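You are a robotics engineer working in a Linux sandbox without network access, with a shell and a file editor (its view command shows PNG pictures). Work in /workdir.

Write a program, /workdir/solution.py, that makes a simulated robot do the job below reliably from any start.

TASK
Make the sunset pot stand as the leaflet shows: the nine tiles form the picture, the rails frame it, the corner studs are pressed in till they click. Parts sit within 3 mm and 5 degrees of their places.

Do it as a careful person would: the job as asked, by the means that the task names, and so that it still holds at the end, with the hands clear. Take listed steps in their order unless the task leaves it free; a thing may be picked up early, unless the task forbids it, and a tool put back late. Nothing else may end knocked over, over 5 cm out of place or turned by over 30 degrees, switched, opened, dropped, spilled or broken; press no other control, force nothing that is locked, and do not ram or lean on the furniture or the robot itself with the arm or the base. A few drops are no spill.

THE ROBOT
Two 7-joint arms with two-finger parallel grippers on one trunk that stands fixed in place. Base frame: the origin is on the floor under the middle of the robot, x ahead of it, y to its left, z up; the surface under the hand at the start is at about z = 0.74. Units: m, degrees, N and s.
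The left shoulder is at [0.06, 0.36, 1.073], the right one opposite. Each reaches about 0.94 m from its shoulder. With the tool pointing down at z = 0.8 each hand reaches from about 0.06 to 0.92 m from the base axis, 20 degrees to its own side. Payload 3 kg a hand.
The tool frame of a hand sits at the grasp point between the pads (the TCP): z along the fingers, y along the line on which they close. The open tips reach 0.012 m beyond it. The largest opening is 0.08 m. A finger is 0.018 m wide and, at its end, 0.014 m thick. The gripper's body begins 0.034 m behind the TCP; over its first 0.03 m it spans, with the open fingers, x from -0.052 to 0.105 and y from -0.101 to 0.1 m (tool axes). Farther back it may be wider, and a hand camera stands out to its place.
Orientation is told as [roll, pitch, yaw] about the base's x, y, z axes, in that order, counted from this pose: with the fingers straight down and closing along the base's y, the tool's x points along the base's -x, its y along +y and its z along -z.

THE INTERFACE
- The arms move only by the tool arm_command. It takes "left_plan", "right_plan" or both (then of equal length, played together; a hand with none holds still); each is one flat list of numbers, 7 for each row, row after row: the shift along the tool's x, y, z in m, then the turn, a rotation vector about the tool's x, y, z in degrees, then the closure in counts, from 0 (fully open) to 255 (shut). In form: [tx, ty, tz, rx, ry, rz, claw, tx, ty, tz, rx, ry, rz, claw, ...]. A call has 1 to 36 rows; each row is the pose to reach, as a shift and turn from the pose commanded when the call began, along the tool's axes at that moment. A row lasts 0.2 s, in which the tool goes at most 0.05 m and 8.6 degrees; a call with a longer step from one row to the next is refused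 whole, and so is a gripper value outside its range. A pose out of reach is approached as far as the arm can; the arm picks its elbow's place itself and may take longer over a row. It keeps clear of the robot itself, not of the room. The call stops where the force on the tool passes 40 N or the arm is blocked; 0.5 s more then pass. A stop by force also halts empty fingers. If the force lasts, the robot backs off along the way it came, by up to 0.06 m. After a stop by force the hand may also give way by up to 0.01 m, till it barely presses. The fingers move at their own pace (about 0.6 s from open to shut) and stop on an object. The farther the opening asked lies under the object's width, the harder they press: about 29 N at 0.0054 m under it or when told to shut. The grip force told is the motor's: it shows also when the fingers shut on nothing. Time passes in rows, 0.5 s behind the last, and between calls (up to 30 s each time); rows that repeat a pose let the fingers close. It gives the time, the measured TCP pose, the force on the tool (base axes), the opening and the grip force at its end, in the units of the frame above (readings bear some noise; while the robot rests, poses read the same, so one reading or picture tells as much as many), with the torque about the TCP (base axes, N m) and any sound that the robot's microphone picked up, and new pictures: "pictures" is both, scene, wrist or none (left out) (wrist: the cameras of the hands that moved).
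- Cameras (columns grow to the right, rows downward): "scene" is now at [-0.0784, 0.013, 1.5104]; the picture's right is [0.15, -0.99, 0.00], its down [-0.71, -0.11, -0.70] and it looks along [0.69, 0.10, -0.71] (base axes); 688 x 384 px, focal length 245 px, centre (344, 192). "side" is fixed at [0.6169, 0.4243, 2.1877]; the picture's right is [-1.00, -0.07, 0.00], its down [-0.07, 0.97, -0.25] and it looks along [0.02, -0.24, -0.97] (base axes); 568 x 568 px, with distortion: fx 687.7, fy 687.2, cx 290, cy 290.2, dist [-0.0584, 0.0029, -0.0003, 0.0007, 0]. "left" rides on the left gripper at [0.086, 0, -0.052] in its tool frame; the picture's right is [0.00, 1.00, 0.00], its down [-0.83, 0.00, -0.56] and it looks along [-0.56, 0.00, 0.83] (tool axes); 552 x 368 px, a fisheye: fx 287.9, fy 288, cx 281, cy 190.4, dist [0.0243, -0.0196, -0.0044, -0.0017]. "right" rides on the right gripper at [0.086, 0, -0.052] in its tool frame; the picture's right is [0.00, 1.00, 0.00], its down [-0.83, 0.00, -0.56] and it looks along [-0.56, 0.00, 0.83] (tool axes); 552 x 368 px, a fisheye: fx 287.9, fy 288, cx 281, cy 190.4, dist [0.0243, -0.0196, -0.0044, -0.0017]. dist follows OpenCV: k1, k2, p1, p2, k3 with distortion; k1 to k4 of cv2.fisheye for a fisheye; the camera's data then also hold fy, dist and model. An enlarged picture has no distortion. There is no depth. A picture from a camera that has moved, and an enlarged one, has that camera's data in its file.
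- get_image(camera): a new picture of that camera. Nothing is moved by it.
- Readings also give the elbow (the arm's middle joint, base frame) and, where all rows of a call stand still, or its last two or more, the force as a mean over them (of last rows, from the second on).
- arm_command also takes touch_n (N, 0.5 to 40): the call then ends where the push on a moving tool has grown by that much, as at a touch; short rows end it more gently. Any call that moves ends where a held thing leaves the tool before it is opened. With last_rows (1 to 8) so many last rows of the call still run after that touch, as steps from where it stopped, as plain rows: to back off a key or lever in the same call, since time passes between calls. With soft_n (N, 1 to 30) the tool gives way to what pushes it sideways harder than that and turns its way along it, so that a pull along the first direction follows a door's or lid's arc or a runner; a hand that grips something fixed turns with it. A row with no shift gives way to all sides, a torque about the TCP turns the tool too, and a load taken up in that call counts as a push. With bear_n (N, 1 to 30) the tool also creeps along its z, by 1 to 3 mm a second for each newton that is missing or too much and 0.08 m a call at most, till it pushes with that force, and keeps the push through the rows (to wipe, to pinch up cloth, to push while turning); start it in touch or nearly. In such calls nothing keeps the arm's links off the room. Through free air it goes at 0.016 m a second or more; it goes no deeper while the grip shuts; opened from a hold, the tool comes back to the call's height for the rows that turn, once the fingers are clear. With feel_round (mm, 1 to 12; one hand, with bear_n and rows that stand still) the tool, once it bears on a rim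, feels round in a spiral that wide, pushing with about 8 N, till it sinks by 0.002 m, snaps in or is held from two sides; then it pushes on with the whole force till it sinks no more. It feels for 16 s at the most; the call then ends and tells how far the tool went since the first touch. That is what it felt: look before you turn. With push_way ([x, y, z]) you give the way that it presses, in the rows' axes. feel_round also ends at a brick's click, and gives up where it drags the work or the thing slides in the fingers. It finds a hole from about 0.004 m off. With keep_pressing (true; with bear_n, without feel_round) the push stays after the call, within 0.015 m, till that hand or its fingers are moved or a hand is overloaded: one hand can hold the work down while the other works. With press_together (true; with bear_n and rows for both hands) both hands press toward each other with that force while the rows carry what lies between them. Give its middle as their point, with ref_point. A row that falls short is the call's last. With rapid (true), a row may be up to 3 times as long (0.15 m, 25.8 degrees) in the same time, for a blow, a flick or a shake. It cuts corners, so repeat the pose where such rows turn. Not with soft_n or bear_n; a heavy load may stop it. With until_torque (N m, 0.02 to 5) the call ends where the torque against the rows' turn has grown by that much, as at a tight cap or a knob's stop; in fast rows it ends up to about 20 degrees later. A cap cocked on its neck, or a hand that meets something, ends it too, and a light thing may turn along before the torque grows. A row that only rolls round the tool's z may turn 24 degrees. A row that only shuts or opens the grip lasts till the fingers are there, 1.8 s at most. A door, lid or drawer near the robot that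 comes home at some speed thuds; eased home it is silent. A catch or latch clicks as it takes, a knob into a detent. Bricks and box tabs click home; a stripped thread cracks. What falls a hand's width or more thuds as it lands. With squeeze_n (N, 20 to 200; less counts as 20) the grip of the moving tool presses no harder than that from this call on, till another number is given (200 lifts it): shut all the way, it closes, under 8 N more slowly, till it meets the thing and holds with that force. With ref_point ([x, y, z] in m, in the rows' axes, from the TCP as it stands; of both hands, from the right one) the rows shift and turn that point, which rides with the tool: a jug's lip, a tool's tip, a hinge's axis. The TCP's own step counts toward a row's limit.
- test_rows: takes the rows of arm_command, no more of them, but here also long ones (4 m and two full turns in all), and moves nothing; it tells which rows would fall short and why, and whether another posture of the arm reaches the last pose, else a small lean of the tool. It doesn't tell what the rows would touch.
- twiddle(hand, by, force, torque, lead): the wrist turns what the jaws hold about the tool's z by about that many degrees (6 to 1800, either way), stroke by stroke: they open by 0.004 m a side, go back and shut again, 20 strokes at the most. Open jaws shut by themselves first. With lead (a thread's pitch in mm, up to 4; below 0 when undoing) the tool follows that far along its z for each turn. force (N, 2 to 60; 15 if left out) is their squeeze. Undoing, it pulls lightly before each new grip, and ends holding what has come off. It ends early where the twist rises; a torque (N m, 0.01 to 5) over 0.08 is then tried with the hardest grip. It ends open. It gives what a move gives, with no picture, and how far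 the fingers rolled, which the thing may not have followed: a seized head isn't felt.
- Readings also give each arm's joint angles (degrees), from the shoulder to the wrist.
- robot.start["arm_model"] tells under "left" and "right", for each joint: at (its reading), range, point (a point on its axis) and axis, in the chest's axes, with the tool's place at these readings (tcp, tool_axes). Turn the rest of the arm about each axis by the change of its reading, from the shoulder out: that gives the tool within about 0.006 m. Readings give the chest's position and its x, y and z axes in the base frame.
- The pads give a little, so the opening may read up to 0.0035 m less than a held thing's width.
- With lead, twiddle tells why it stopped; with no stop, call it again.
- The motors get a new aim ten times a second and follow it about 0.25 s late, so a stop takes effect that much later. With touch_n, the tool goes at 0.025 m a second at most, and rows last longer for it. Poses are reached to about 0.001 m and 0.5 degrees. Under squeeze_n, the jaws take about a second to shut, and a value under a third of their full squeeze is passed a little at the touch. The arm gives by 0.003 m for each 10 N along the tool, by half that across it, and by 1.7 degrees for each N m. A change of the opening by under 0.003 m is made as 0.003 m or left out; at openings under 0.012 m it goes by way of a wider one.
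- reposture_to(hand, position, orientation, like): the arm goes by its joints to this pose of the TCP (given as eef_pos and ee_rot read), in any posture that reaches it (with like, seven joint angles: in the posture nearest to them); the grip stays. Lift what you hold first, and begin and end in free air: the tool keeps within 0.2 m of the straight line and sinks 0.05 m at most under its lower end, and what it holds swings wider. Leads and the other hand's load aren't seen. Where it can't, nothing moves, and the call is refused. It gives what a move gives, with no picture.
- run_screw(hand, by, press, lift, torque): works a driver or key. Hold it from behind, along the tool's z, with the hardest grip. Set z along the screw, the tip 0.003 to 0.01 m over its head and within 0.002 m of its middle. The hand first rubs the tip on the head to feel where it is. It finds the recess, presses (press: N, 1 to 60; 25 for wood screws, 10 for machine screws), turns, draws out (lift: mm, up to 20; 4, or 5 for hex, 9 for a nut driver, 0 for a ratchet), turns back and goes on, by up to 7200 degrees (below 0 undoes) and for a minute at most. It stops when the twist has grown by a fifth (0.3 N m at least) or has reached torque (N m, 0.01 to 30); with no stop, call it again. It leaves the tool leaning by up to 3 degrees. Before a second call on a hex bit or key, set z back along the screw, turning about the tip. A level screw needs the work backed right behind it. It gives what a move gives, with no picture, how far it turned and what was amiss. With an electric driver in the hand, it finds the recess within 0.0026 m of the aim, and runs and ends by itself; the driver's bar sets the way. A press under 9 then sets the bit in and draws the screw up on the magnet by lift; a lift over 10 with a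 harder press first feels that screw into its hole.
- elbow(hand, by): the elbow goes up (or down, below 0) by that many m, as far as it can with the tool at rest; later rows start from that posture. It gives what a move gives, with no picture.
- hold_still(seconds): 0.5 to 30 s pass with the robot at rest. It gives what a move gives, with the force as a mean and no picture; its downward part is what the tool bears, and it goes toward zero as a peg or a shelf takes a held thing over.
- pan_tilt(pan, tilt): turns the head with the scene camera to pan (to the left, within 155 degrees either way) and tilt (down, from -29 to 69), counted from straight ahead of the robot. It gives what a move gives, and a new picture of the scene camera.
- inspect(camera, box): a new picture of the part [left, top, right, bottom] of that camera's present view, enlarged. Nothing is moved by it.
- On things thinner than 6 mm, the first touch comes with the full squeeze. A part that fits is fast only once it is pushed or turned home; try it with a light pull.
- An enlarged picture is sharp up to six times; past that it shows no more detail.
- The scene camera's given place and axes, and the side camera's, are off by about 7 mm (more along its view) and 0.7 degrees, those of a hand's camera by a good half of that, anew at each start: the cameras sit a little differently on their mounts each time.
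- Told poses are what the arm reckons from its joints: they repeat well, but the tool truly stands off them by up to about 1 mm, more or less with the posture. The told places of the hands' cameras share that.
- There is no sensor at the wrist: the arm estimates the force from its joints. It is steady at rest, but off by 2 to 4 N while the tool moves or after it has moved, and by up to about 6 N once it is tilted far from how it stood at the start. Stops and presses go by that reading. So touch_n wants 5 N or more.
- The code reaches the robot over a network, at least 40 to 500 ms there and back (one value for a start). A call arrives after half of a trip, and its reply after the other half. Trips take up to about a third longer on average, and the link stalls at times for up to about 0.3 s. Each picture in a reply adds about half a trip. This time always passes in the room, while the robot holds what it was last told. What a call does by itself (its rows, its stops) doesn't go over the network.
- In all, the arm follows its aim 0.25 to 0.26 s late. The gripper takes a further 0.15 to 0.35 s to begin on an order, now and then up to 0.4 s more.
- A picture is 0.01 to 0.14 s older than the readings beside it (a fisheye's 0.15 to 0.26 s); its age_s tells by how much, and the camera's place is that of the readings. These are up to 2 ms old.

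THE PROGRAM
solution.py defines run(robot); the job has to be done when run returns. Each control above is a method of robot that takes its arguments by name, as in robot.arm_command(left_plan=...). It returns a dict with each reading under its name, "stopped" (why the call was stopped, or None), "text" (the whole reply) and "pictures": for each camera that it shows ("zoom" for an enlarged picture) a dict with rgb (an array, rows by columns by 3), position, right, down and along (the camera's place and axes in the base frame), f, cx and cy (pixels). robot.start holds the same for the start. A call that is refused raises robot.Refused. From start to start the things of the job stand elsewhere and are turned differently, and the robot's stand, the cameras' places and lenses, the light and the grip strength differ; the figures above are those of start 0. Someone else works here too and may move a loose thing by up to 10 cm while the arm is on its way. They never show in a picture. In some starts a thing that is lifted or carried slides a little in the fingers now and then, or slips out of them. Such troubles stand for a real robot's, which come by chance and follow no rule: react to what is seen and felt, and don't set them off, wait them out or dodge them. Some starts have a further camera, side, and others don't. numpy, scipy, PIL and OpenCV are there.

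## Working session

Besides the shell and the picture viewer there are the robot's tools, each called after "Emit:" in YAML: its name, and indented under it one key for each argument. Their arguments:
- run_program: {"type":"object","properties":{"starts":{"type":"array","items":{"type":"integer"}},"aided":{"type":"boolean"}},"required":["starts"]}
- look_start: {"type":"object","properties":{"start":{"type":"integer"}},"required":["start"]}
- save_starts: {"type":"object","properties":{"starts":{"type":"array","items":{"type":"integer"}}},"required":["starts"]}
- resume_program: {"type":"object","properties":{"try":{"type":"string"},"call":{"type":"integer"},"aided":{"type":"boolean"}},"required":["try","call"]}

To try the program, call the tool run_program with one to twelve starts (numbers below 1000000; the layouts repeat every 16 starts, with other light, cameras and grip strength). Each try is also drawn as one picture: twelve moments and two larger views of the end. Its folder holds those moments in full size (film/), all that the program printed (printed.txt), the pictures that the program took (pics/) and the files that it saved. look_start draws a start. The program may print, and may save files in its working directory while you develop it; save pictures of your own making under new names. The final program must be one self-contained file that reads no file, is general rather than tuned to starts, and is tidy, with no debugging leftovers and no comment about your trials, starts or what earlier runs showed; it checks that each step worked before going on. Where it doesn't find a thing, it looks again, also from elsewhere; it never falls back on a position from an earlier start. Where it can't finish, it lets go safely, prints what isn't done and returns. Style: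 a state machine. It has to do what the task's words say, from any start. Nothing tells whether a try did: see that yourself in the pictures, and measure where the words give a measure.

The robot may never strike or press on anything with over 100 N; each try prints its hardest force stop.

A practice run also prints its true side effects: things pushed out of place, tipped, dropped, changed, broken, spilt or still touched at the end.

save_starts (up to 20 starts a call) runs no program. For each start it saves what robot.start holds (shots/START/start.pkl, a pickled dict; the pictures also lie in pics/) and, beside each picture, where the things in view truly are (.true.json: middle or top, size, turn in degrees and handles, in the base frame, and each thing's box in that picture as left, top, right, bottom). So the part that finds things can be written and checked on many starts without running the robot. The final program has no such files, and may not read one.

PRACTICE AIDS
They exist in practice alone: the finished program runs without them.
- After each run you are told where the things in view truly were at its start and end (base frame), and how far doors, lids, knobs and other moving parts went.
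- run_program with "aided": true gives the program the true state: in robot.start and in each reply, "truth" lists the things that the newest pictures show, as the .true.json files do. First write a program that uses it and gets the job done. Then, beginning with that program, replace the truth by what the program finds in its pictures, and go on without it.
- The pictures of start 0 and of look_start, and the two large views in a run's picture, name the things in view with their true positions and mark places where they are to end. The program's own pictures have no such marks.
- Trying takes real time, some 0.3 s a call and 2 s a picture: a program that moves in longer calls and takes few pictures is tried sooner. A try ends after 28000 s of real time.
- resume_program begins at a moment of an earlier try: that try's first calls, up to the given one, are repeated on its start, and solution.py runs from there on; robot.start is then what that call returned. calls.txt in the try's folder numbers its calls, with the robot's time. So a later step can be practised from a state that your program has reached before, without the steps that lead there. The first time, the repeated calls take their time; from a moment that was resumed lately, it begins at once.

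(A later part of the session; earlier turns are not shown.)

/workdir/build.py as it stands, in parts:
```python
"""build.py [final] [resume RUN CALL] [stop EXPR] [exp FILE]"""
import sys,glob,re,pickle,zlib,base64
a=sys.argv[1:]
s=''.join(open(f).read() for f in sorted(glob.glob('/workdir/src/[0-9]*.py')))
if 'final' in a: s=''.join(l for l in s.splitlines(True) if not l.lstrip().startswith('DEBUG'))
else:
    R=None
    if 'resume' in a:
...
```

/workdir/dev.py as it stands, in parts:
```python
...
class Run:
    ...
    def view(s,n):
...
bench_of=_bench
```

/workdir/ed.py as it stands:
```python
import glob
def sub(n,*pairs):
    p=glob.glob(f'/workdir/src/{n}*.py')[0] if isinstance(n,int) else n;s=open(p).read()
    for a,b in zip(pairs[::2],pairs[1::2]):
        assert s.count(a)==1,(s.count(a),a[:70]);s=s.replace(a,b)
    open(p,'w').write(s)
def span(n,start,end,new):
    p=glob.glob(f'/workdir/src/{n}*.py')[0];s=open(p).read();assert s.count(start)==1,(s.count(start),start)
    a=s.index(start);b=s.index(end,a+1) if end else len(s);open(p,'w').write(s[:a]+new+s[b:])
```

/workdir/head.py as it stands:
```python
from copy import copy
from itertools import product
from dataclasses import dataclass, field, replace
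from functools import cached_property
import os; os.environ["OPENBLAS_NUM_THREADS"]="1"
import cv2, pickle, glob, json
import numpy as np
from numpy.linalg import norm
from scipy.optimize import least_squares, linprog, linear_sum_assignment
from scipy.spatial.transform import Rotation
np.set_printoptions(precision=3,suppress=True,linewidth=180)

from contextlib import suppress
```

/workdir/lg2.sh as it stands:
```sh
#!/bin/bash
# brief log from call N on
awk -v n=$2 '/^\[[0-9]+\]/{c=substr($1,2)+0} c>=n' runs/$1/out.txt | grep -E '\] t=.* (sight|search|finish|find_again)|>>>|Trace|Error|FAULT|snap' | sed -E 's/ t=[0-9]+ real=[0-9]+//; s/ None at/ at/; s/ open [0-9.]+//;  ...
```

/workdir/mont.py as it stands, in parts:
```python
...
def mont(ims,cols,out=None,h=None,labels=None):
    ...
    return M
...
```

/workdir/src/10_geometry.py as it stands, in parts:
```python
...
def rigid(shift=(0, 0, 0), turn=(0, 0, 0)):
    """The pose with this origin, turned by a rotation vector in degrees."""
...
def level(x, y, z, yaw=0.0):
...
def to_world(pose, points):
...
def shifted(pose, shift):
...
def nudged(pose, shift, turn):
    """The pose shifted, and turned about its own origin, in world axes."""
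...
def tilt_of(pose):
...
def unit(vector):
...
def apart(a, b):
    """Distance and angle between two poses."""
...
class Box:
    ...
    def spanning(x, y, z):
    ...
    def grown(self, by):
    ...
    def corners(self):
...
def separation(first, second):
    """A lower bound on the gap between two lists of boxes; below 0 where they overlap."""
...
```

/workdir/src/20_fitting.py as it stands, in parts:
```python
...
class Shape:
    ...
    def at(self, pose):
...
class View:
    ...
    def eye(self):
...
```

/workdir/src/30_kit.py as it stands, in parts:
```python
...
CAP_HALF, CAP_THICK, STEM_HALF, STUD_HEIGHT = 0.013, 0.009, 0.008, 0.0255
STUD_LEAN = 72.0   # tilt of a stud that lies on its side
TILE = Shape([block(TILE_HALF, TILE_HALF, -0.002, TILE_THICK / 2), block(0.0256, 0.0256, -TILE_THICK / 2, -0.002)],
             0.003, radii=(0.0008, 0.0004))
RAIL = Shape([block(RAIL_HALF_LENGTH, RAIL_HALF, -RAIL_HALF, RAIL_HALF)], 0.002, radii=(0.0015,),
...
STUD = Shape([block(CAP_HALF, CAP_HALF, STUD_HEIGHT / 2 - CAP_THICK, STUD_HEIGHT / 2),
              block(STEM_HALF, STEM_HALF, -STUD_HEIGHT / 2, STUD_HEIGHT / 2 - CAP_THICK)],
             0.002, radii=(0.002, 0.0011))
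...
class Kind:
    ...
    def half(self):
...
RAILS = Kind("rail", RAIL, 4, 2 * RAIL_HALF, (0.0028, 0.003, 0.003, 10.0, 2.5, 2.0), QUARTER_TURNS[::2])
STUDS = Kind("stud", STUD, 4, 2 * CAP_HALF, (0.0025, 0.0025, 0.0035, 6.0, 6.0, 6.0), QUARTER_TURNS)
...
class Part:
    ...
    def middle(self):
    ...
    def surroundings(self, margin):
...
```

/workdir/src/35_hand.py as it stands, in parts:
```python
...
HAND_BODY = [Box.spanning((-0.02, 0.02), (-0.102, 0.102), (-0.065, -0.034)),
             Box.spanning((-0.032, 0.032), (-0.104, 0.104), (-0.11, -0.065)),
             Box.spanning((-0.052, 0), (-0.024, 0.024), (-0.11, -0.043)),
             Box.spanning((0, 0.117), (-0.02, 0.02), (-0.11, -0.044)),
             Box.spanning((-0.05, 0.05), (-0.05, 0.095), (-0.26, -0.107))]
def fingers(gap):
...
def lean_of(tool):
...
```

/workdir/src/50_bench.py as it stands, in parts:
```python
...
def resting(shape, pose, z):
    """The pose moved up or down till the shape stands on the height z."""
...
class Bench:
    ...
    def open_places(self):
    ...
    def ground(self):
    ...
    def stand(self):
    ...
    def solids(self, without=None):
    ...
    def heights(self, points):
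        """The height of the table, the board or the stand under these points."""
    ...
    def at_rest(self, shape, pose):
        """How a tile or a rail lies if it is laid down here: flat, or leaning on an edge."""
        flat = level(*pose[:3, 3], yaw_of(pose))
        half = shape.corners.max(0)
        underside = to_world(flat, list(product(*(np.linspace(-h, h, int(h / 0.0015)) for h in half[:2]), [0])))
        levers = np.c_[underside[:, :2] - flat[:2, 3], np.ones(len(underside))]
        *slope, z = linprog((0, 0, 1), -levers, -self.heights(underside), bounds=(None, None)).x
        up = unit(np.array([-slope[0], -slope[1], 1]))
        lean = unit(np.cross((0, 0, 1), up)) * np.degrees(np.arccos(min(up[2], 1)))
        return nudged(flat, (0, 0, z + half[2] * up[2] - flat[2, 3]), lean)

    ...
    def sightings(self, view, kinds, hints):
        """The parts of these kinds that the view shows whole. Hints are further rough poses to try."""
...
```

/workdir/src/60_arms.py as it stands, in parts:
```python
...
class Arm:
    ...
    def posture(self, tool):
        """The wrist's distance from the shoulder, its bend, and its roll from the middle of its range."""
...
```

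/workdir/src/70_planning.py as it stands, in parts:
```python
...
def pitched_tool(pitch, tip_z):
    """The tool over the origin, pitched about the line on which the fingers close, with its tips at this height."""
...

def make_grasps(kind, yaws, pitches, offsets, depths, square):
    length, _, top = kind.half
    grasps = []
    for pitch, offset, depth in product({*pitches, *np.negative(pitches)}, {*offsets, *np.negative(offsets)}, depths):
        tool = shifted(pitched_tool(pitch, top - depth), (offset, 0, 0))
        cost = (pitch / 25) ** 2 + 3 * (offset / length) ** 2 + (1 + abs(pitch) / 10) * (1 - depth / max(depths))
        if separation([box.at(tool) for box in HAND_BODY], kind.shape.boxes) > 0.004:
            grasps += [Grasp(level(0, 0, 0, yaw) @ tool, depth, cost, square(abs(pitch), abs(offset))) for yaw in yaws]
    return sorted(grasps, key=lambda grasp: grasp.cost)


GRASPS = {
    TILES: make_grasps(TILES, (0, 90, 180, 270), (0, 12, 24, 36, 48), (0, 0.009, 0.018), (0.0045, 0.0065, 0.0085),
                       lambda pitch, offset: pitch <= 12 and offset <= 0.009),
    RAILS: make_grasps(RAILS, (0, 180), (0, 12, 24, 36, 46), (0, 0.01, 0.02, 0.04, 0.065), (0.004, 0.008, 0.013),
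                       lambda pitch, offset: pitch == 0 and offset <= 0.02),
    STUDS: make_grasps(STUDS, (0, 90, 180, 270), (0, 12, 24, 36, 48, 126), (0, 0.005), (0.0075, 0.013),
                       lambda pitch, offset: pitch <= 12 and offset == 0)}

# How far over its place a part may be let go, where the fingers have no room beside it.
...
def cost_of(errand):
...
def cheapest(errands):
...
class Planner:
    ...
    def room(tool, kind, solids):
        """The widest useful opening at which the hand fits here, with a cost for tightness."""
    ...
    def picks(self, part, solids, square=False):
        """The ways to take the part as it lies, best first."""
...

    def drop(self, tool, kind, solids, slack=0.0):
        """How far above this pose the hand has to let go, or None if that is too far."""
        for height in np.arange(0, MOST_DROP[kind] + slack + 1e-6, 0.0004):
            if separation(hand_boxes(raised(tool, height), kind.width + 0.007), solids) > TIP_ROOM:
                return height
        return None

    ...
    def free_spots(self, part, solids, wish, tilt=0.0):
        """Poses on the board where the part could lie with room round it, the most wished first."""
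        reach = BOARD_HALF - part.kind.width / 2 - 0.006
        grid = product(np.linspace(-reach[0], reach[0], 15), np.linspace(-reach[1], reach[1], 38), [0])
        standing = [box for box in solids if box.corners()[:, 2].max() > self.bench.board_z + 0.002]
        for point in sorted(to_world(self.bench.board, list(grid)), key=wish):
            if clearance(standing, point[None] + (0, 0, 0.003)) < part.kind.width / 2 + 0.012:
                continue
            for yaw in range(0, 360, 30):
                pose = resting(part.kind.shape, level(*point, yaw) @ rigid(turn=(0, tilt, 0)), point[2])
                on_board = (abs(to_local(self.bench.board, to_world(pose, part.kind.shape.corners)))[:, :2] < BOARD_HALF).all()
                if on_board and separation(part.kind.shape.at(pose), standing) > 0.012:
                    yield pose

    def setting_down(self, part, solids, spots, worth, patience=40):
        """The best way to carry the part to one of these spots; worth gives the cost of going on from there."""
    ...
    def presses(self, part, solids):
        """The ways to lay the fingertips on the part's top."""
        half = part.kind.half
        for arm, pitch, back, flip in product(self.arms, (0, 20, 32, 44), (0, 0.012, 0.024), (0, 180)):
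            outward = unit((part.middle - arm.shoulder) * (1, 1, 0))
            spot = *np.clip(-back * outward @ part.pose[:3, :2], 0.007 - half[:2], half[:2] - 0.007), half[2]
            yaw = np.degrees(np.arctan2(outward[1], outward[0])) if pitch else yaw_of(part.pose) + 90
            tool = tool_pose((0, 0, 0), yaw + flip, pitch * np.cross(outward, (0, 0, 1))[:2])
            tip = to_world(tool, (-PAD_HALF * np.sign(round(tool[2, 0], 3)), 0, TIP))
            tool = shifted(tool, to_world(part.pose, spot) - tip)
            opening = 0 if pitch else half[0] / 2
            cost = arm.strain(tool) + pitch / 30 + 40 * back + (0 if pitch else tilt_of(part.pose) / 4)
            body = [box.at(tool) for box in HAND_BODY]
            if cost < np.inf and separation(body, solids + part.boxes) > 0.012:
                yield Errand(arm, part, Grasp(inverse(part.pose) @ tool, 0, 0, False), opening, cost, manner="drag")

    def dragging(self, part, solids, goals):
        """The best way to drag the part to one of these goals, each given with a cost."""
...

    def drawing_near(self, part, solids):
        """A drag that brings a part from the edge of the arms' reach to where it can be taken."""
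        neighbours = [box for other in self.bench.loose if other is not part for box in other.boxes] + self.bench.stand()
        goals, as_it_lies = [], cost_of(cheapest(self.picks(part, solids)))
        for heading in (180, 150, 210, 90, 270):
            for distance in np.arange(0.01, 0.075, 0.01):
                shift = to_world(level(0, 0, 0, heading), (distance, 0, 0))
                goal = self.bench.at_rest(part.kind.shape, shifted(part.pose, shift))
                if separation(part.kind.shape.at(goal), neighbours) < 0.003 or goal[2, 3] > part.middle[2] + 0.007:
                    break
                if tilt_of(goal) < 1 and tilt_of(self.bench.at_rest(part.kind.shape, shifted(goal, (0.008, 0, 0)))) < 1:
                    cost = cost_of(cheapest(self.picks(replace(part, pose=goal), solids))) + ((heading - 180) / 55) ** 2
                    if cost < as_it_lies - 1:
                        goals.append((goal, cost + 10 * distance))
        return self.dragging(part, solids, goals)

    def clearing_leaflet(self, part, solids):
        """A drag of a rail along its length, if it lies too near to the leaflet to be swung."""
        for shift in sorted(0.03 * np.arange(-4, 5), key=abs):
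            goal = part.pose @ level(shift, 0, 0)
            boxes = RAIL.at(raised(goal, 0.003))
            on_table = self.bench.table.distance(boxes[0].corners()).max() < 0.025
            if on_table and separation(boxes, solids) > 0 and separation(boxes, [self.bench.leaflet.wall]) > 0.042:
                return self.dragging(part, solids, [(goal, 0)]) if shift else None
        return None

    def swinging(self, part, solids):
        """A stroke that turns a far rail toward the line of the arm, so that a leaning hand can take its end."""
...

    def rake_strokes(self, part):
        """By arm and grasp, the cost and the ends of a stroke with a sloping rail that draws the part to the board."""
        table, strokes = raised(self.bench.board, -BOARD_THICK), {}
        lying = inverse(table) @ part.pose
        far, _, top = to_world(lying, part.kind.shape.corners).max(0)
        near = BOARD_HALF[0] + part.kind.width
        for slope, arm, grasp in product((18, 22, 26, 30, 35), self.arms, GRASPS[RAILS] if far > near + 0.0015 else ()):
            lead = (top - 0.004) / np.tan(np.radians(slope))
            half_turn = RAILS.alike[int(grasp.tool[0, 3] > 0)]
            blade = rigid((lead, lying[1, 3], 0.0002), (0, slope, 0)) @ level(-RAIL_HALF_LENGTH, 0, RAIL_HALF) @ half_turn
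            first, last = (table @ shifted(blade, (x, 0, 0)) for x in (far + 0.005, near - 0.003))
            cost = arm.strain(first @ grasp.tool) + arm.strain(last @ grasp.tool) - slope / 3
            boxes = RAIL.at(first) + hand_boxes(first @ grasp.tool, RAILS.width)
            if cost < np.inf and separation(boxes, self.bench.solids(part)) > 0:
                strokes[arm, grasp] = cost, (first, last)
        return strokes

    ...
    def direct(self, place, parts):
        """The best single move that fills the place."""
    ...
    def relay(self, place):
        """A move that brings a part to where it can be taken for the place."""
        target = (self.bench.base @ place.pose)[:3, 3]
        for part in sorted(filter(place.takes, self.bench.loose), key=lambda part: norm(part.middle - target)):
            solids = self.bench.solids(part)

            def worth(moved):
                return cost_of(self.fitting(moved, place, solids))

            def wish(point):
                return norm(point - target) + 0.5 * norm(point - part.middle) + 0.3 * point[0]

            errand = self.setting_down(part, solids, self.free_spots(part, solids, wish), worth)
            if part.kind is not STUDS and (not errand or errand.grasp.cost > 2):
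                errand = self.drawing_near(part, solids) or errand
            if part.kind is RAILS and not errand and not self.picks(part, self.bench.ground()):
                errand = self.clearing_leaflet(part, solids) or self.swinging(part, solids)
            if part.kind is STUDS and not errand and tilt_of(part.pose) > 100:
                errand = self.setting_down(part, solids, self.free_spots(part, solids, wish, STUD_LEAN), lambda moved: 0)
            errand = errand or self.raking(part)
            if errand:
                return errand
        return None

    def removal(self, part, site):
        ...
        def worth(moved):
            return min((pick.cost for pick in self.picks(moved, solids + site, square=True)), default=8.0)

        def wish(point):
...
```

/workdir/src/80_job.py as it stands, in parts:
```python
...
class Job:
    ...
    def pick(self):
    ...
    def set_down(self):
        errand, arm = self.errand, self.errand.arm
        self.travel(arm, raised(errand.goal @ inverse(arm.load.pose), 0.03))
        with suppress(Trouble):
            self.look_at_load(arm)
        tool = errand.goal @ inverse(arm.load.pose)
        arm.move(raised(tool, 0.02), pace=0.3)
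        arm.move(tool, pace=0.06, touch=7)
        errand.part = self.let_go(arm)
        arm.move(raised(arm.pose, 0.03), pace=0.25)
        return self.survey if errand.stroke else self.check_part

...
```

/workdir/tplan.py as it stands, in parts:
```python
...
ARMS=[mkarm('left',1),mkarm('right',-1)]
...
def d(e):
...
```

View /workdir/v/m.png

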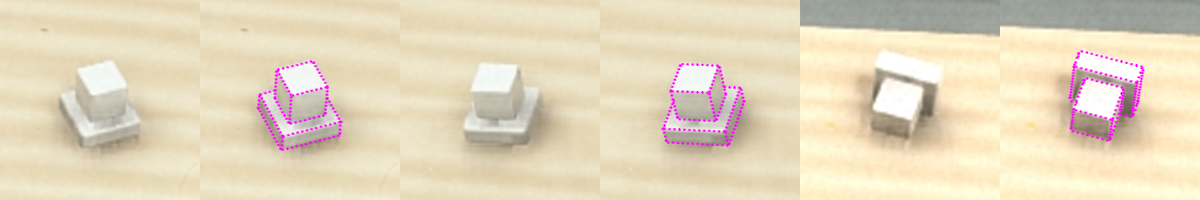

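```bash
cd /workdir && python3 - <<'E'
from ed import *
sub(70,"def make_grasps(kind, yaws, pitches, offsets, depths, square):","def make_grasps(kind, yaws, pitches, offsets, depths, square=lambda pitch, offset: False):",
'''    STUDS: make_grasps(STUDS, (0, 90, 180, 270), (0, 12, 24, 36, 48, 126), (0, 0.005), (0.0075, 0.013),
                       lambda pitch, offset: pitch <= 12 and offset == 0)}
''','''    STUDS: make_grasps(STUDS, (0, 90, 180, 270), (0, 12, 24, 36, 48, 72, 96, 112), (0, 0.005), (0.0075, 0.013),
                       lambda pitch, offset: pitch <= 12 and offset == 0)
    + make_grasps(STUDS, (0, 90, 180, 270), (133,), (0,), (0.0268,))
    + make_grasps(STUDS, (0, 90, 180, 270), (157,), (0,), (0.0251,))}
''','''            if part.kind is STUDS and not errand and tilt_of(part.pose) > 100:
                errand = self.setting_down(part, solids, self.free_spots(part, solids, wish, STUD_LEAN), lambda moved: 0)
''','''            if part.kind is STUDS and not errand and tilt_of(part.pose) > 45:
                errand = self.tipping(part, solids, wish)
''','''    def rake_strokes(self, part):''','''    def tipping(self, part, solids, wish):
        """A carry that leaves a fallen stud on its side, such that the next can stand it up."""
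        tilt = STUD_TOPPLE if tilt_of(part.pose) > STUD_TOPPLE else STUD_LEAN

        def worth(moved):
            lying = resting(STUD, moved.pose @ rigid(turn=(0, STUD_LEAN - tilt, 0)), self.bench.board_z)
            return cost_of(cheapest(self.picks(replace(moved, pose=lying), solids)))

        return self.setting_down(part, solids, self.free_spots(part, solids, wish, tilt), worth)

    def rake_strokes(self, part):''')
sub(30,'''STUD_LEAN = 72.0   # tilt of a stud that lies on its side
''','''STUD_LEAN = 72.0      # tilt of a stud that lies on its side
STUD_TOPPLE = 110.0   # tilt from which it falls onto its side rather than onto its cap
''')
E
cat > tstud.py <<'E'
from tplan import *
rng=np.random.default_rng(int(sys.argv[1]));bad=0
for it in range(int(sys.argv[2])):
    r=Run(['023_start161','023_start165'][it%2]) if it<2 else None
    if r: globals().setdefault('SS',[]).append(r.states[max(r.states)])
    be=bench_of(SS[it%2]);tilt=[72,72,180][it%3]
    while True:
        P=np.array([rng.uniform(.55,.9),be.board[1,3]+rng.uniform(-.43,.3),0]);h=be.heights(P+.02*np.array([(1,1,0),(1,-1,0),(-1,1,0),(-1,-1,0)]))
        if np.ptp(h)<.001: break
    part=Part(STUDS,resting(STUD,level(*P,rng.uniform(0,360))@rigid(turn=(0,tilt,0)),h[0]));be.loose=[part];pl=Planner(be,ARMS);place=be.open_places()[0];out=[];p0=part.pose;t0=time.time()
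    for k in range(7):
        if pl.direct(place,[part]): break
        e=pl.relay(place)
        if not e: out.append('FAIL');break
        out.append(f'{d(e)}>{tilt_of(e.goal):.0f}');part.pose=e.goal
        if tilt_of(e.goal)>100: part.pose=resting(STUD,e.goal@rigid(turn=(0,72-tilt_of(e.goal),0)),be.board_z)
    else: out.append('LOOP')
    if len(out)>1+(tilt>100) or out[-1]=='FAIL' or it<3: print((p0[:3,3]*1000).round(),p0[:3,2].round(1),out,round(time.time()-t0),flush=True)
E
time (python3 tstud.py 1 60 > v/a.txt 2>&1 & python3 tstud.py 2 60 > v/b.txt 2>&1; wait); cat v/a.txt v/b.txt
```

```text
[729. 414. 762.] [0.6 0.7 0.3] ['l36/13/3.1>0'] 2
[ 882. -252.  761.] [-0.8  0.4  0.3] ['r48/13/2.3>0'] 1
[840.  18. 763.] [-0. -0. -1.] ['FAIL'] 0
[822. -32. 761.] [ 0.8 -0.5  0.3] ['r24/13/16.6>72', 'r48/13/2.0>0'] 6
[641. 133. 762.] [-0. -0. -1.] ['FAIL'] 5
[ 825. -340.  761.] [ 0.3 -0.9  0.3] ['r0/13/9.3>72', 'r48/13/2.0>0'] 6
[832. 423. 762.] [0.6 0.8 0.3] ['l0/13/9.8>72', 'r48/13/1.9>0'] 8
[860.   2. 761.] [0.  1.  0.3] ['FAIL'] 0
[ 819. -126.  762.] [ 0.5 -0.8  0.3] ['r0/13/10.6>72', 'r48/13/1.9>0'] 7
[ 608. -206.  762.] [-0.  0. -1.] ['FAIL'] 6
[854. 181. 763.] [ 0. -0. -1.] ['FAIL'] 5
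[817.  30. 762.] [ 0.  0. -1.] ['FAIL'] 0
[871.  23. 761.] [-1.  -0.   0.3] ['FAIL'] 0
[ 844. -195.  761.] [ 0.9 -0.2  0.3] ['r24/13/15.9>72', 'r48/13/2.0>0'] 6
[ 879. -333.  761.] [ 0.9 -0.1  0.3] ['r24/13/15.9>72', 'r48/13/2.0>0'] 6
[556.  80. 752.] [ 0.9 -0.2  0.3] ['r24/13/16.9>72', 'r48/13/1.9>0'] 7
[832. 180. 762.] [-0.6  0.7  0.3] ['l0/13/10.1>72', 'l48/13/2.0>0'] 6
[739. 285. 762.] [-0.9 -0.2  0.3] ['FAIL'] 0
[642. -62. 762.] [ 0.4 -0.9  0.3] ['r48/13/2.0>0'] 2
[ 805. -343.  761.] [0.9 0.3 0.3] ['r0/13/9.6>72', 'r48/13/2.0>0'] 6
[646. 200. 787.] [-0. -0. -1.] ['r47/27/31.2>110', 'r48/13/1.9>0'] 7
[ 793. -402.  761.] [0.8 0.6 0.3] ['r0/13/9.7>72', 'r48/13/2.0>0'] 6
[840.  83. 762.] [-0.3 -0.9  0.3] ['FAIL'] 0
[ 818. -183.  761.] [0.3 0.9 0.3] ['r0/13/10.4>72', 'r48/13/2.0>0'] 6
[878.  68. 761.] [-0.8 -0.4  0.3] ['FAIL'] 0
[ 888. -115.  763.] [-0. -0. -1.] ['FAIL'] 5
[ 840. -399.  762.] [ 0.  0. -1.] ['FAIL'] 6
[ 552. -372.  751.] [0.2 0.9 0.3] ['r0/8/13.8>72', 'r48/13/2.1>0'] 5
[747. 282. 762.] [0.9 0.4 0.3] ['FAIL'] 0
[784. 179. 762.] [ 0. -0. -1.] ['FAIL'] 6
[827.  16. 763.] [ 0. -0. -1.] ['FAIL'] 5
[762. 226. 761.] [0.9 0.3 0.3] ['l0/13/9.4>72', 'l48/13/2.1>0'] 8
[859. 128. 762.] [-0.2 -0.9  0.3] ['FAIL'] 0
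[867. 210. 762.] [0.3 0.9 0.3] ['FAIL'] 0
[ 836. -394.  761.] [ 0.9 -0.2  0.3] ['r0/13/9.7>72', 'r48/13/2.0>0'] 7
[ 880. -102.  763.] [-0. -0. -1.] ['FAIL'] 0
[886.  39. 762.] [-0. -0. -1.] ['FAIL'] 0
[870.  58. 761.] [ 0.7 -0.6  0.3] ['FAIL'] 0
[826. 251. 763.] [ 0. -0. -1.] ['FAIL'] 0
[ 643. -272.  753.] [ 0. -0. -1.] ['FAIL'] 0
[ 885. -356.  761.] [0.5 0.8 0.3] ['r24/13/19.0>72', 'r24/13/4.6>0'] 9
[887. 241. 762.] [ 0.  0. -1.] ['FAIL'] 5
[ 776. -320.  761.] [ 0.9 -0.4  0.3] ['r0/13/9.4>72', 'r48/13/2.0>0'] 7
real	4m6.192s
user	7m15.490s
sys	0m0.156s
```

```bash
cd /workdir && python3 - <<'E'
from tplan import *
floor=[Box.spanning((-1,1),(-1,1),(-.1,0))]
for pitch,depth in ((133,.0268),(136,.0268),(140,.0268),(157,.0251),(159,.0248)):
  for sg in (1,-1):
    g=pitched_tool(sg*pitch,STUD_HEIGHT/2-depth);o=[]
    for tilt in (180,108,112,116,120):
        pose=resting(STUD,rigid(turn=(0,-sg*tilt,0)),0);t=pose@g
        o.append((tilt,round(norm(lean_of(t))),round(min(b.at(t).corners()[:,2].min() for b in HAND_BODY)*1e3,1).item(),round(min(b.at(t).corners()[:,2].min() for b in fingers(.03))*1e3,1).item()))
    print(sg*pitch,o)
E
```

```text
133 [(180, 47, -39.4, 1.1), (108, 25, 36.6, 4.5), (112, 21, 41.8, 5.5), (116, 17, 46.8, 6.4), (120, 13, 50.0, 7.2)]
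-133 [(180, 47, 7.4, 1.1), (108, 25, 10.0, 4.5), (112, 21, 19.4, 5.5), (116, 17, 28.7, 6.4), (120, 13, 37.9, 7.2)]
136 [(180, 44, -33.4, 1.1), (108, 28, 33.0, 4.3), (112, 24, 38.3, 5.2), (116, 20, 43.4, 6.1), (120, 16, 48.3, 6.9)]
-136 [(180, 44, 11.0, 1.1), (108, 28, 3.4, 4.3), (112, 24, 12.8, 5.2), (116, 20, 22.1, 6.1), (120, 16, 31.3, 6.9)]
140 [(180, 40, -25.1, 1.1), (108, 32, 28.3, 4.1), (112, 28, 33.7, 4.9), (116, 24, 38.9, 5.7), (120, 20, 43.9, 6.5)]
-140 [(180, 40, 15.9, 1.1), (108, 32, -5.3, 4.1), (112, 28, 4.0, 4.9), (116, 24, 13.3, 5.7), (120, 20, 22.6, 6.5)]
157 [(180, 23, 10.8, 1.1), (108, 49, 7.5, 3.6), (112, 45, 12.9, 4.1), (116, 41, 18.2, 4.6), (120, 37, 23.4, 5.1)]
-157 [(180, 23, 35.3, 1.1), (108, 49, -40.9, 3.6), (112, 45, -32.4, 4.1), (116, 41, -23.7, 4.6), (120, 37, -14.9, 5.1)]
159 [(180, 21, 15.1, 1.2), (108, 51, 5.0, 3.6), (112, 47, 10.4, 4.1), (116, 43, 15.7, 4.5), (120, 39, 20.9, 4.9)]
-159 [(180, 21, 37.5, 1.2), (108, 51, -44.8, 3.6), (112, 47, -36.5, 4.1), (116, 43, -27.9, 4.5), (120, 39, -19.2, 4.9)]
```

```bash
cd /workdir && python3 - <<'E'
from tplan import *
r=Run('023_start161');be=bench_of(r.states[max(r.states)]);pl=Planner(be,ARMS)
for part in be.loose:
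    S=be.solids(part);print(part.middle,[(d(e)) for e in pl.picks(part,S)])
    for g in GRASPS[STUDS]:
        if g.depth>.02:
            t=part.pose@g.tool
            if separation([b.at(t) for b in HAND_BODY],be.ground())>0: print('  ',lean_of(t).round(),round(t[2,0],1),[np.round(a.posture(t),2).tolist() for a in ARMS],round(separation([b.at(t) for b in HAND_BODY],S)*1e3,1),pl.room(t,STUDS,S))
E
```

```text
[ 0.686 -0.026  0.763] ['r47/27/28.3', 'l23/25/39.4', 'r23/25/39.4', 'l23/25/39.4', 'r23/25/39.4', 'r23/25/39.6', 'r23/25/39.6', 'r23/25/39.6', 'l23/25/39.7', 'l23/25/39.7']
   [-18.  43.] 0.7 [[0.77, 106.05, 89.77], [0.81, 117.76, -48.79]] -1.3 None
   [43. 18.] 0.7 [[0.81, 113.47, 16.98], [0.64, 48.33, -127.85]] 7.4 (0.04, 0)
   [ 18. -43.] 0.7 [[0.6, 5.55, -72.2], [0.55, -29.8, 130.34]] 2.6 None
   [-43. -18.] 0.7 [[0.58, -13.88, -174.02], [0.67, 63.76, 27.83]] -7.3 None
   [-9. 21.] 0.4 [[0.71, 76.21, 94.66], [0.72, 88.75, -49.33]] 13.5 (0.04, 0)
   [21.  9.] 0.4 [[0.73, 91.03, 13.47], [0.63, 42.14, -133.69]] 35.3 (0.04, 0)
   [  9. -21.] 0.4 [[0.62, 26.13, -75.66], [0.57, 5.71, 129.69]] 13.5 (0.04, 0)
   [-21.  -9.] 0.4 [[0.6, 16.39, -173.15], [0.64, 48.95, 33.8]] 9.3 (0.04, 0)
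   [  9. -21.] -0.4 [[0.62, 26.13, 104.34], [0.57, 5.71, -50.31]] 10.8 (0.04, 0)
   [-21.  -9.] -0.4 [[0.6, 16.39, 6.85], [0.64, 48.95, -146.2]] -13.2 None
   [-9. 21.] -0.4 [[0.71, 76.21, -85.34], [0.72, 88.75, 130.67]] 8.2 (0.04, 0)
   [21.  9.] -0.4 [[0.73, 91.03, -166.53], [0.63, 42.14, 46.31]] 10.8 (0.04, 0)
[0.667 0.331 0.763] ['l47/27/28.3', 'l23/25/39.4', 'l23/25/39.4', 'l23/25/39.4', 'l23/25/39.4', 'l23/25/39.6', 'l23/25/40.1', 'l23/25/40.2']
   [-47.   0.] 0.7 [[0.55, 39.88, 123.17], [0.98, 112.76, -10.89]] 7.4 (0.04, 0)
   [ 0. 47.] 0.7 [[0.71, 107.57, 46.73], [0.96, 109.53, -86.41]] -1.3 None
   [47. -0.] 0.7 [[0.57, 46.34, -28.46], [0.76, 26.39, -179.91]] -4.0 None
   [ -0. -47.] 0.7 [[0.46, -43.68, -133.09], [0.77, 32.55, 80.33]] -1.3 None
   [-23.   0.] 0.4 [[0.53, 30.58, 130.09], [0.9, 90.97, -7.54]] 35.3 (0.04, 0)
   [ 0. 23.] 0.4 [[0.61, 65.02, 47.01], [0.9, 88.75, -90.22]] 13.5 (0.04, 0)
   [23. -0.] 0.4 [[0.54, 33.54, -35.42], [0.79, 50.81, 178.68]] 19.1 (0.04, 0)
   [ -0. -23.] 0.4 [[0.47, -7.09, -132.48], [0.79, 53.78, 82.53]] 13.5 (0.04, 0)
   [23. -0.] -0.4 [[0.54, 33.54, 144.58], [0.79, 50.81, -1.32]] -13.2 None
   [ -0. -23.] -0.4 [[0.47, -7.09, 47.52], [0.79, 53.78, -97.47]] 13.5 (0.04, 0)
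   [-23.   0.] -0.4 [[0.53, 30.58, -49.91], [0.9, 90.97, 172.46]] 10.8 (0.04, 0)
   [ 0. 23.] -0.4 [[0.61, 65.02, -132.99], [0.9, 88.75, 89.78]] 10.8 (0.04, 0)
```

```bash
cd /workdir && python3 - <<'E'
from ed import *
sub(70,'''            for yaw in range(0, 360, 30):
                pose = resting(part.kind.shape, level(*point, yaw) @ rigid(turn=(0, tilt, 0)), point[2])
''','''            for yaw, alike in product(range(0, 360, 30), part.kind.alike if tilt else [np.eye(4)]):
                pose = resting(part.kind.shape, level(*point, yaw) @ rigid(turn=(0, tilt, 0)) @ alike, point[2])
''','''            lying = resting(STUD, moved.pose @ rigid(turn=(0, STUD_LEAN - tilt, 0)), self.bench.board_z)
            return cost_of(cheapest(self.picks(replace(moved, pose=lying), solids)))
''','''            fallen = nudged(moved.pose, 0, (tilt - STUD_LEAN) * unit(np.cross(moved.pose[:3, 2], (0, 0, 1))))
            return self.ease(replace(moved, pose=resting(STUD, fallen, self.bench.board_z)), solids)
''','''    def drop(self, tool''','''    def ease(self, part, solids, square=False):
        """The cost of the best way to take the part as it lies."""
        return cost_of(cheapest(self.picks(part, solids, square)))

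    def drop(self, tool''',
'''            return min((pick.cost for pick in self.picks(moved, solids + site, square=True)), default=8.0)
''','''            return min(self.ease(moved, solids + site, square=True), 8.0)
''',
'''            spot = *np.clip(-back * outward @ part.pose[:3, :2], 0.007 - half[:2], half[:2] - 0.007), half[2]
''','''            spot = *np.clip(-back * outward @ part.pose[:3, :2], 0.007 - half[:2], half[:2] - 0.007), half[2]
            spot = to_world(part.pose, spot) if tilt_of(part.pose) < 45 else summit
''','''            tool = shifted(tool, to_world(part.pose, spot) - tip)
''','''            tool = shifted(tool, spot - tip)
''','''        half = part.kind.half
        for arm, pitch, back''','''        half, corners = part.kind.half, part.surroundings(0)
        summit = corners[np.argsort(corners[:, 2])[-4:]].mean(0)
        for arm, pitch, back''')
span(70,'    def drawing_near(self','    def clearing_leaflet','''    def drag_way(self, part, heading):
        """The poses at which the part could be left if it were dragged this way."""
        bench, shape = self.bench, part.kind.shape
        others = [box for other in bench.loose if other is not part for box in other.boxes]
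        others += bench.stand() + [bench.leaflet.wall]
        for distance in (*np.arange(0.01, 0.075, 0.01), 0.09, 0.11, 0.13):
            goal = bench.at_rest(shape, shifted(part.pose, to_world(level(0, 0, 0, heading), (distance, 0, 0))))
            off_table = bench.table.grown((-0.025, -0.025, 0.05)).distance(goal[:3, 3]) > 0
            if off_table or separation(shape.at(goal), others) < 0.003 or goal[2, 3] > part.middle[2] + 0.007:
                return
            if shape is STUD or max(tilt_of(goal), tilt_of(bench.at_rest(shape, shifted(goal, (0.008, 0, 0))))) < 1:
                yield goal

    def drawing_near(self, part, solids):
        """A drag that brings a part from where the hands hardly get at it to where it can be taken."""
        goals, bound = [], self.ease(part, solids) - 1
        for heading in (180, 150, 210, 110, 250, 90, 270):
            detour = ((heading - 180) / 55) ** 2
            for goal in self.drag_way(part, heading) if detour < bound else ():
                cost = self.ease(replace(part, pose=goal), solids) + detour
                if cost < bound:
                    goals.append((goal, cost + 250 * apart(goal, part.pose)[0] ** 2))
        return self.dragging(part, solids, goals)

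''')
sub(70,'''            if part.kind is not STUDS and (not errand or errand.grasp.cost > 2):
                errand = self.drawing_near(part, solids) or errand
            if part.kind is RAILS and not errand and not self.picks(part, self.bench.ground()):
                errand = self.clearing_leaflet(part, solids) or self.swinging(part, solids)
            if part.kind is STUDS and not errand and tilt_of(part.pose) > 45:
                errand = self.tipping(part, solids, wish)
''','''            if part.kind is STUDS and not errand and tilt_of(part.pose) > 45:
                errand = self.tipping(part, solids, wish)
            if not errand or (part.kind is not STUDS and errand.grasp.cost > 2):
                errand = self.drawing_near(part, solids) or errand
            if part.kind is RAILS and not errand and not self.picks(part, self.bench.ground()):
                errand = self.clearing_leaflet(part, solids) or self.swinging(part, solids)
''')
sub(50,'''        """How a tile or a rail lies if it is laid down here: flat, or leaning on an edge."""
''','''        """How a part lies if it is laid down here: flat or leaning on an edge, and a stud as it is turned."""
        if shape is STUD:
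            return resting(STUD, pose, self.heights(to_world(pose, STUD.corners)).max())
''')
sub('/workdir/tstud.py',"out.append(f'{d(e)}>{tilt_of(e.goal):.0f}')","out.append(f'{e.manner[0]}{tilt_of(e.goal):.0f}')","if len(out)>1+(tilt>100) or out[-1]=='FAIL' or it<3","if len(out)>2 or out[-1]=='FAIL' or out[0][0]=='d'")
E
time (python3 tstud.py 1 60 > v/a.txt 2>&1 & python3 tstud.py 2 60 > v/b.txt 2>&1; wait); cat v/a.txt v/b.txt
```

```text
[840.  18. 763.] [-0. -0. -1.] ['d180', 'c0'] 3
[ 709. -382.  762.] [-0.  0. -1.] ['c110', 'c72', 'c0'] 11
[ 731. -196.  763.] [-0. -0. -1.] ['c110', 'c72', 'c0'] 13
[641. 133. 762.] [-0. -0. -1.] ['c110', 'c72', 'c0'] 12
[786. 391. 763.] [ 0. -0. -1.] ['c110', 'c110', 'c110', 'c110', 'c110', 'c110', 'c110', 'LOOP'] 33
[860.   2. 761.] [0.  1.  0.3] ['d72', 'c0'] 3
[ 608. -206.  762.] [-0.  0. -1.] ['c110', 'c110', 'c110', 'c110', 'c110', 'c110', 'c110', 'LOOP'] 32
[854. 181. 763.] [ 0. -0. -1.] ['c110', 'c110', 'c110', 'c110', 'c110', 'c110', 'c110', 'LOOP'] 32
[817.  30. 762.] [ 0.  0. -1.] ['d180', 'c72', 'c0'] 10
[804. -14. 763.] [-0.  0. -1.] ['c110', 'c72', 'c0'] 12
[871.  23. 761.] [-1.  -0.   0.3] ['d72', 'c0'] 6
[ 624. -183.  763.] [-0. -0. -1.] ['c110', 'c110', 'c110', 'c110', 'c110', 'c110', 'c110', 'LOOP'] 35
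[ 691. -264.  762.] [ 0. -0. -1.] ['c110', 'c110', 'c110', 'c110', 'c110', 'c110', 'c110', 'LOOP'] 32
[ 683. -201.  762.] [-0. -0. -1.] ['c110', 'c72', 'c0'] 12
[556. -59. 753.] [ 0. -0. -1.] ['c110', 'c110', 'c110', 'c110', 'c110', 'c110', 'c110', 'LOOP'] 34
[ 706. -209.  762.] [-0.  0. -1.] ['c110', 'c72', 'c0'] 10
[761. -70. 763.] [ 0. -0. -1.] ['c110', 'c72', 'c0'] 12
[739. 285. 762.] [-0.9 -0.2  0.3] ['d72', 'c0'] 3
[ 750. -364.  762.] [ 0. -0. -1.] ['c110', 'c72', 'c0'] 10
[646. 200. 787.] [-0. -0. -1.] ['c110', 'c72', 'c0'] 12
[729. 171. 762.] [ 0. -0. -1.] ['c110', 'c72', 'c0'] 11
[621. 365. 763.] [-0. -0. -1.] ['c110', 'c110', 'c110', 'c110', 'c110', 'c110', 'c110', 'LOOP'] 35
[703. 171. 762.] [-0. -0. -1.] ['c110', 'c110', 'c110', 'c110', 'c110', 'c110', 'c110', 'LOOP'] 31
[840.  83. 762.] [-0.3 -0.9  0.3] ['d72', 'c0'] 3
[864. 329. 763.] [-0.  0. -1.] ['c110', 'c72', 'c0'] 12
[ 842. -407.  762.] [-0.  0. -1.] ['c110', 'c72', 'c0'] 11
[878.  68. 761.] [-0.8 -0.4  0.3] ['d72', 'c0'] 3
[ 888. -115.  763.] [-0. -0. -1.] ['c110', 'c72', 'c0'] 12
[ 840. -399.  762.] [ 0.  0. -1.] ['c110', 'c72', 'c0'] 10
[747. 282. 762.] [0.9 0.4 0.3] ['d72', 'c0'] 4
[784. 179. 762.] [ 0. -0. -1.] ['c110', 'c72', 'c0'] 12
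[827.  16. 763.] [ 0. -0. -1.] ['c110', 'c110', 'c110', 'c110', 'c110', 'c110', 'c110', 'LOOP'] 43
[859. 128. 762.] [-0.2 -0.9  0.3] ['d72', 'c0'] 3
[ 651. -403.  762.] [ 0.  0. -1.] ['c110', 'd106', 'c72', 'c0'] 13
[867. 210. 762.] [0.3 0.9 0.3] ['d72', 'c0'] 4
[ 880. -102.  763.] [-0. -0. -1.] ['d180', 'c0'] 3
[886.  39. 762.] [-0. -0. -1.] ['FAIL'] 1
[870.  58. 761.] [ 0.7 -0.6  0.3] ['d72', 'c72', 'c0'] 10
[826. 251. 763.] [ 0. -0. -1.] ['d180', 'c72', 'c0'] 8
[ 674. -341.  762.] [-0.  0. -1.] ['c110', 'c72', 'c0'] 11
[ 643. -272.  753.] [ 0. -0. -1.] ['d180', 'c0'] 2
[887. 241. 762.] [ 0.  0. -1.] ['c110', 'c72', 'c0'] 13
real	7m51.224s
user	13m54.218s
sys	0m0.227s
```

```bash
cd /workdir && python3 - <<'E'
from ed import *
sub('/workdir/tstud.py',"if tilt_of(e.goal)>100: part.pose=resting(STUD,e.goal@rigid(turn=(0,72-tilt_of(e.goal),0)),be.board_z)","if 100<tilt_of(e.goal)<120: part.pose=resting(STUD,nudged(e.goal,0,38*unit(np.cross(e.goal[:3,2],(0,0,1)))),be.board_z)"," or out[0][0]=='d'","")
E
(python3 tstud.py 1 45 > v/a.txt 2>&1 & python3 tstud.py 2 45 > v/b.txt 2>&1; wait); cat v/a.txt v/b.txt; grep -n "choose" runs/023_start161/out.txt | grep -v way | sed -n '/\[57[5-9]\]\|\[58/p' | head -3;  grep "choose" runs/023_start165/out.txt | grep -v way | sed -n '/\[52/p' | head -3
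```

```text
[840.  18. 763.] [-0. -0. -1.] ['d180', 'c110', 'c0'] 8
[817.  30. 762.] [ 0.  0. -1.] ['d180', 'c110', 'c0'] 8
[ 880. -102.  763.] [-0. -0. -1.] ['d180', 'c110', 'c0'] 8
[886.  39. 762.] [-0. -0. -1.] ['FAIL'] 1
[870.  58. 761.] [ 0.7 -0.6  0.3] ['d72', 'c72', 'c0'] 9
[826. 251. 763.] [ 0. -0. -1.] ['d180', 'c110', 'c0'] 7
348:[576] t=1048 real=1103 choose 
353:[581] t=1053 real=1124 choose 
358:[585] t=1053 real=1150 choose 
[523] t=908 real=943 choose 
[527] t=908 real=979 choose 
```

```bash
cd /workdir; python3 build.py resume 023_start161 581 stop "sum(' recover' in l for l in open('out.txt'))>5 or n=='inspect'"
```

```text
choose
2358 lines
```

Emit:
resume_program:
  try: "023_start161"
  call: 581

```text
start 161: the program ran to its end; ended at 1287 s after 123 calls; force stops 0; side effects: none; picture: runs/024_start161/film.png
truly, at the start (base frame, m): gull tile middle [0.876, 0.521, 0.755], turned -9.0 degrees; cloud tile middle [0.776, 0.581, 0.75], turned -119.0 degrees; flock tile middle [0.84, 0.315, 0.755], turned -88.0 degrees; shore tile middle [0.782, 0.431, 0.755], turned 172.0 degrees; sail tile middle [0.639, 0.562, 0.752], turned 74.0 degrees; sun tile middle [0.664, 0.472, 0.755], turned 80.0 degrees; bow tile middle [0.694, 0.392, 0.755], turned 102.0 degrees; stern tile middle [0.626, 0.307, 0.755], turned -104.0 degrees; wave tile middle [0.906, 0.399, 0.755], turned -1.0 degrees; frame rail middle [0.61, 0.169, 0.758], turned -91.0 degrees; frame rail middle [0.795, -0.062, 0.758], turned 0.0 degrees; frame rail middle [0.795, -0.114, 0.758], turned 0.0 degrees; frame rail middle [0.795, -0.166, 0.758], turned 0.0 degrees; corner stud middle [0.552, -0.1, 0.751], turned 174.0 degrees; corner stud middle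 [0.601, 0.058, 0.763], turned 117.0 degrees; corner stud middle [0.6, -0.001, 0.763], turned 45.0 degrees
truly, at the end (base frame, m): gull tile middle [0.739, 0.204, 0.769], turned -90.0 degrees; cloud tile middle [0.738, 0.152, 0.769], turned -90.0 degrees; flock tile middle [0.739, 0.098, 0.769], turned -90.0 degrees; shore tile middle [0.686, 0.204, 0.769], turned -90.0 degrees; sail tile middle [0.686, 0.151, 0.769], turned -90.0 degrees; sun tile middle [0.686, 0.098, 0.769], turned -90.0 degrees; bow tile middle [0.633, 0.204, 0.769], turned -90.0 degrees; stern tile middle [0.633, 0.151, 0.769], turned -90.0 degrees; wave tile middle [0.633, 0.099, 0.769], turned -90.0 degrees; frame rail middle [0.687, 0.239, 0.768], turned 180.0 degrees; frame rail middle [0.774, 0.151, 0.768], turned 90.0 degrees; frame rail middle [0.686, 0.063, 0.768], turned 0.0 degrees; frame rail middle [0.598, 0.151, 0.768], turned 90.0 degrees; corner stud middle [0.598, 0.239, 0.773], turned -180.0 degrees; corner stud middle [0.598, 0.063, 0.773], turned -90.0 degrees; corner stud middle [0.774, 0.063, 0.773], turned 0.0 degrees
In the step find_again: the stud is not where it should be.
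```

```bash
cd /workdir && ./lg2.sh 024_start161 0; grep look_at_load runs/024_start161/out.txt | head -12
```

```text
[584] carry right stud at [686 -26 763] tilt 180 lean 47 cost 30 -> [619 -4 767]
[599] carry left stud at [608 1 767] tilt 123 lean 27 cost 16 -> [599. 15 767]
[603] find_again 
[604] carry right stud at [611 -0 762] tilt 72 lean 36 cost 3 -> [599 -4 763]
[620] carry right stud at [600 -5 762 ] tilt 1 lean 1 cost 0 -> the near right stud
 ! 640 None snap
 press [0.5981, 0.064, 0] [-9.6, -6.7, 29] snap
[643] carry left stud at [666 331 763] tilt 180 lean 47 cost 32 -> [724 -4 767]
[659] find_again 
 find_again: the stud is not where it should be.
[666] carry left stud at [716 -18 762] tilt 72 lean 24 cost 5 -> [ 599 -210 763]
[681] carry left stud at [ 598 -210 763] tilt 0 lean 0 cost 0 -> the far right stud
 ! 701 None snap
 press [0.7757, 0.0633, 0] [-7.6, 5.8, 28] snap
    look_at_load #1 d [-1.07 -0.    0.56] r [ 0.   -0.13  0.03] s 0.92 w 0.86 m 0.77 n 87
    look_at_load #2 d [-0.19  0.03  0.09] r [-0.   -0.08  0.03] s 0.97 w 0.98 m 0.86 n 87
    look_at_load #6 d [-1.72 -0.02  1.92] r [-0.04  1.9  -0.02] s 0.89 w 0.87 m 0.68 n 90
    look_at_load #7 d [ 0.65  0.08 -0.43] r [-0.05  0.71  0.06] s 0.94 w 0.89 m 0.85 n 115
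    look_at_load #10 d [-0.32  0.02 -0.62] r [ 0.01  0.22 -0.  ] s 0.93 w 0.75 m 0.69 n 60
    look_at_load #12 d [ 0.2  -0.07 -0.25] r [ 0.03 -0.31 -0.02] s 0.98 w 0.88 m 0.83 n 60
    look_at_load #16 d [-0.17 -0.05 -0.25] r [-0.03 -0.17 -0.02] s 0.91 w 0.84 m 0.77 n 77
    look_at_load #17 d [ 0.02  0.   -0.01] r [-0.02  0.06  0.  ] s 0.90 w 0.89 m 0.77 n 77
    look_at_load #37 d [-0.92  0.05 -0.54] r [-0.26 -3.93  0.15] s 0.91 w 0.81 m 0.68 n 80
    look_at_load #38 d [ 0.43 -0.09 -0.13] r [ 0.03  0.16 -0.04] s 0.91 w 0.84 m 0.75 n 81
    look_at_load #41 d [-0.66 -0.03  0.22] r [-0.03  0.14 -0.  ] s 0.92 w 0.62 m 0.66 n 60
    look_at_load #43 d [-0.08  0.02  0.1 ] r [-0.02 -0.11 -0.01] s 0.90 w 0.75 m 0.69 n 60
```

```bash
cd /workdir && python3 - <<'E'
from ed import *
sub(80,"return self.survey if errand.stroke else self.check_part","return self.survey if errand.stroke or tilt_of(errand.goal) > 90 else self.check_part")
E
cat > hs.py <<'E'
"""hand views of studs: does sightings() find them?"""
from dev import *
import sys
W=[];LB=[]
names=sorted(D[5:] for D in glob.glob('runs/0*') if D[5:8] in('014','016','020','023'))[int(sys.argv[1])::2]
for name in names:
    try: r=Run(name)
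    except Exception: continue
    F=[n for n,f in enumerate(r.fits) if f['shape']=='STUD' and f['tag']=='part' and f['share']>.7];o=[]
    for n in F[:2]:
        f=r.fits[n];v=r.view(n);s=r.states[max(k for k in r.states if k<=f['call'])];b=bench_of(s)
        P=[p for p in b.sightings(v,[STUDS],[shifted(f['fit'],(.006,.004,0))]*int(sys.argv[2])) if norm(p.middle-f['fit'][:3,3])<.004]
        q=round(float(max(p.quality for p in P)),2) if P else 0;o.append(q)
        if n==F[0]: W.append(cv2.resize(v.rgb[...,::-1],(100,100),interpolation=cv2.INTER_AREA));LB.append(f'{name[9:]} {q}')
    print(name[9:],o,end='; ',flush=True)
mont(W,14,f'/workdir/v/m{sys.argv[1]}.png',labels=LB)
E
time (python3 hs.py 0 1 > v/a.txt 2>&1 & python3 hs.py 1 1 > v/b.txt 2>&1; wait); cat v/a.txt v/b.txt; python3 mont.py v/m.png 1 0 v/m0.png v/m1.png
```

```text
0 [1.22, 1.21]; 23 [1.08, 1.2]; 27 [1.22, 1.15]; 34 [1.2, 1.14]; 38 [1.24, 1.02]; 42 [1.16, 1.07]; 45 [1.26, 1.14]; 47 [1.18, 1.12]; 111 [1.19, 1.1]; 138 [1.22, 1.11]; 150 [1.1, 1.15]; 160 [1.12, 1.19]; 163 [1.21, 1.26]; 167 [1.23, 1.28]; 21 [1.08, 1.15]; 25 [1.23, 1.24]; 33 [1.25, 1.32]; 36 [1.19, 1.25]; 40 [0.94, 0.99]; 44 [1.13, 1.2]; 46 [1.23, 1.2]; 51 []; 130 [1.13, 1.18]; 143 [1.24, 1.2]; 51 [1.25, 1.23]; 161 [1.19, 1.21]; 165 [1.21, 1.18]; 169 [1.19, 1.15]; 
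real	0m32.913s
user	0m57.673s
sys	0m0.985s
```

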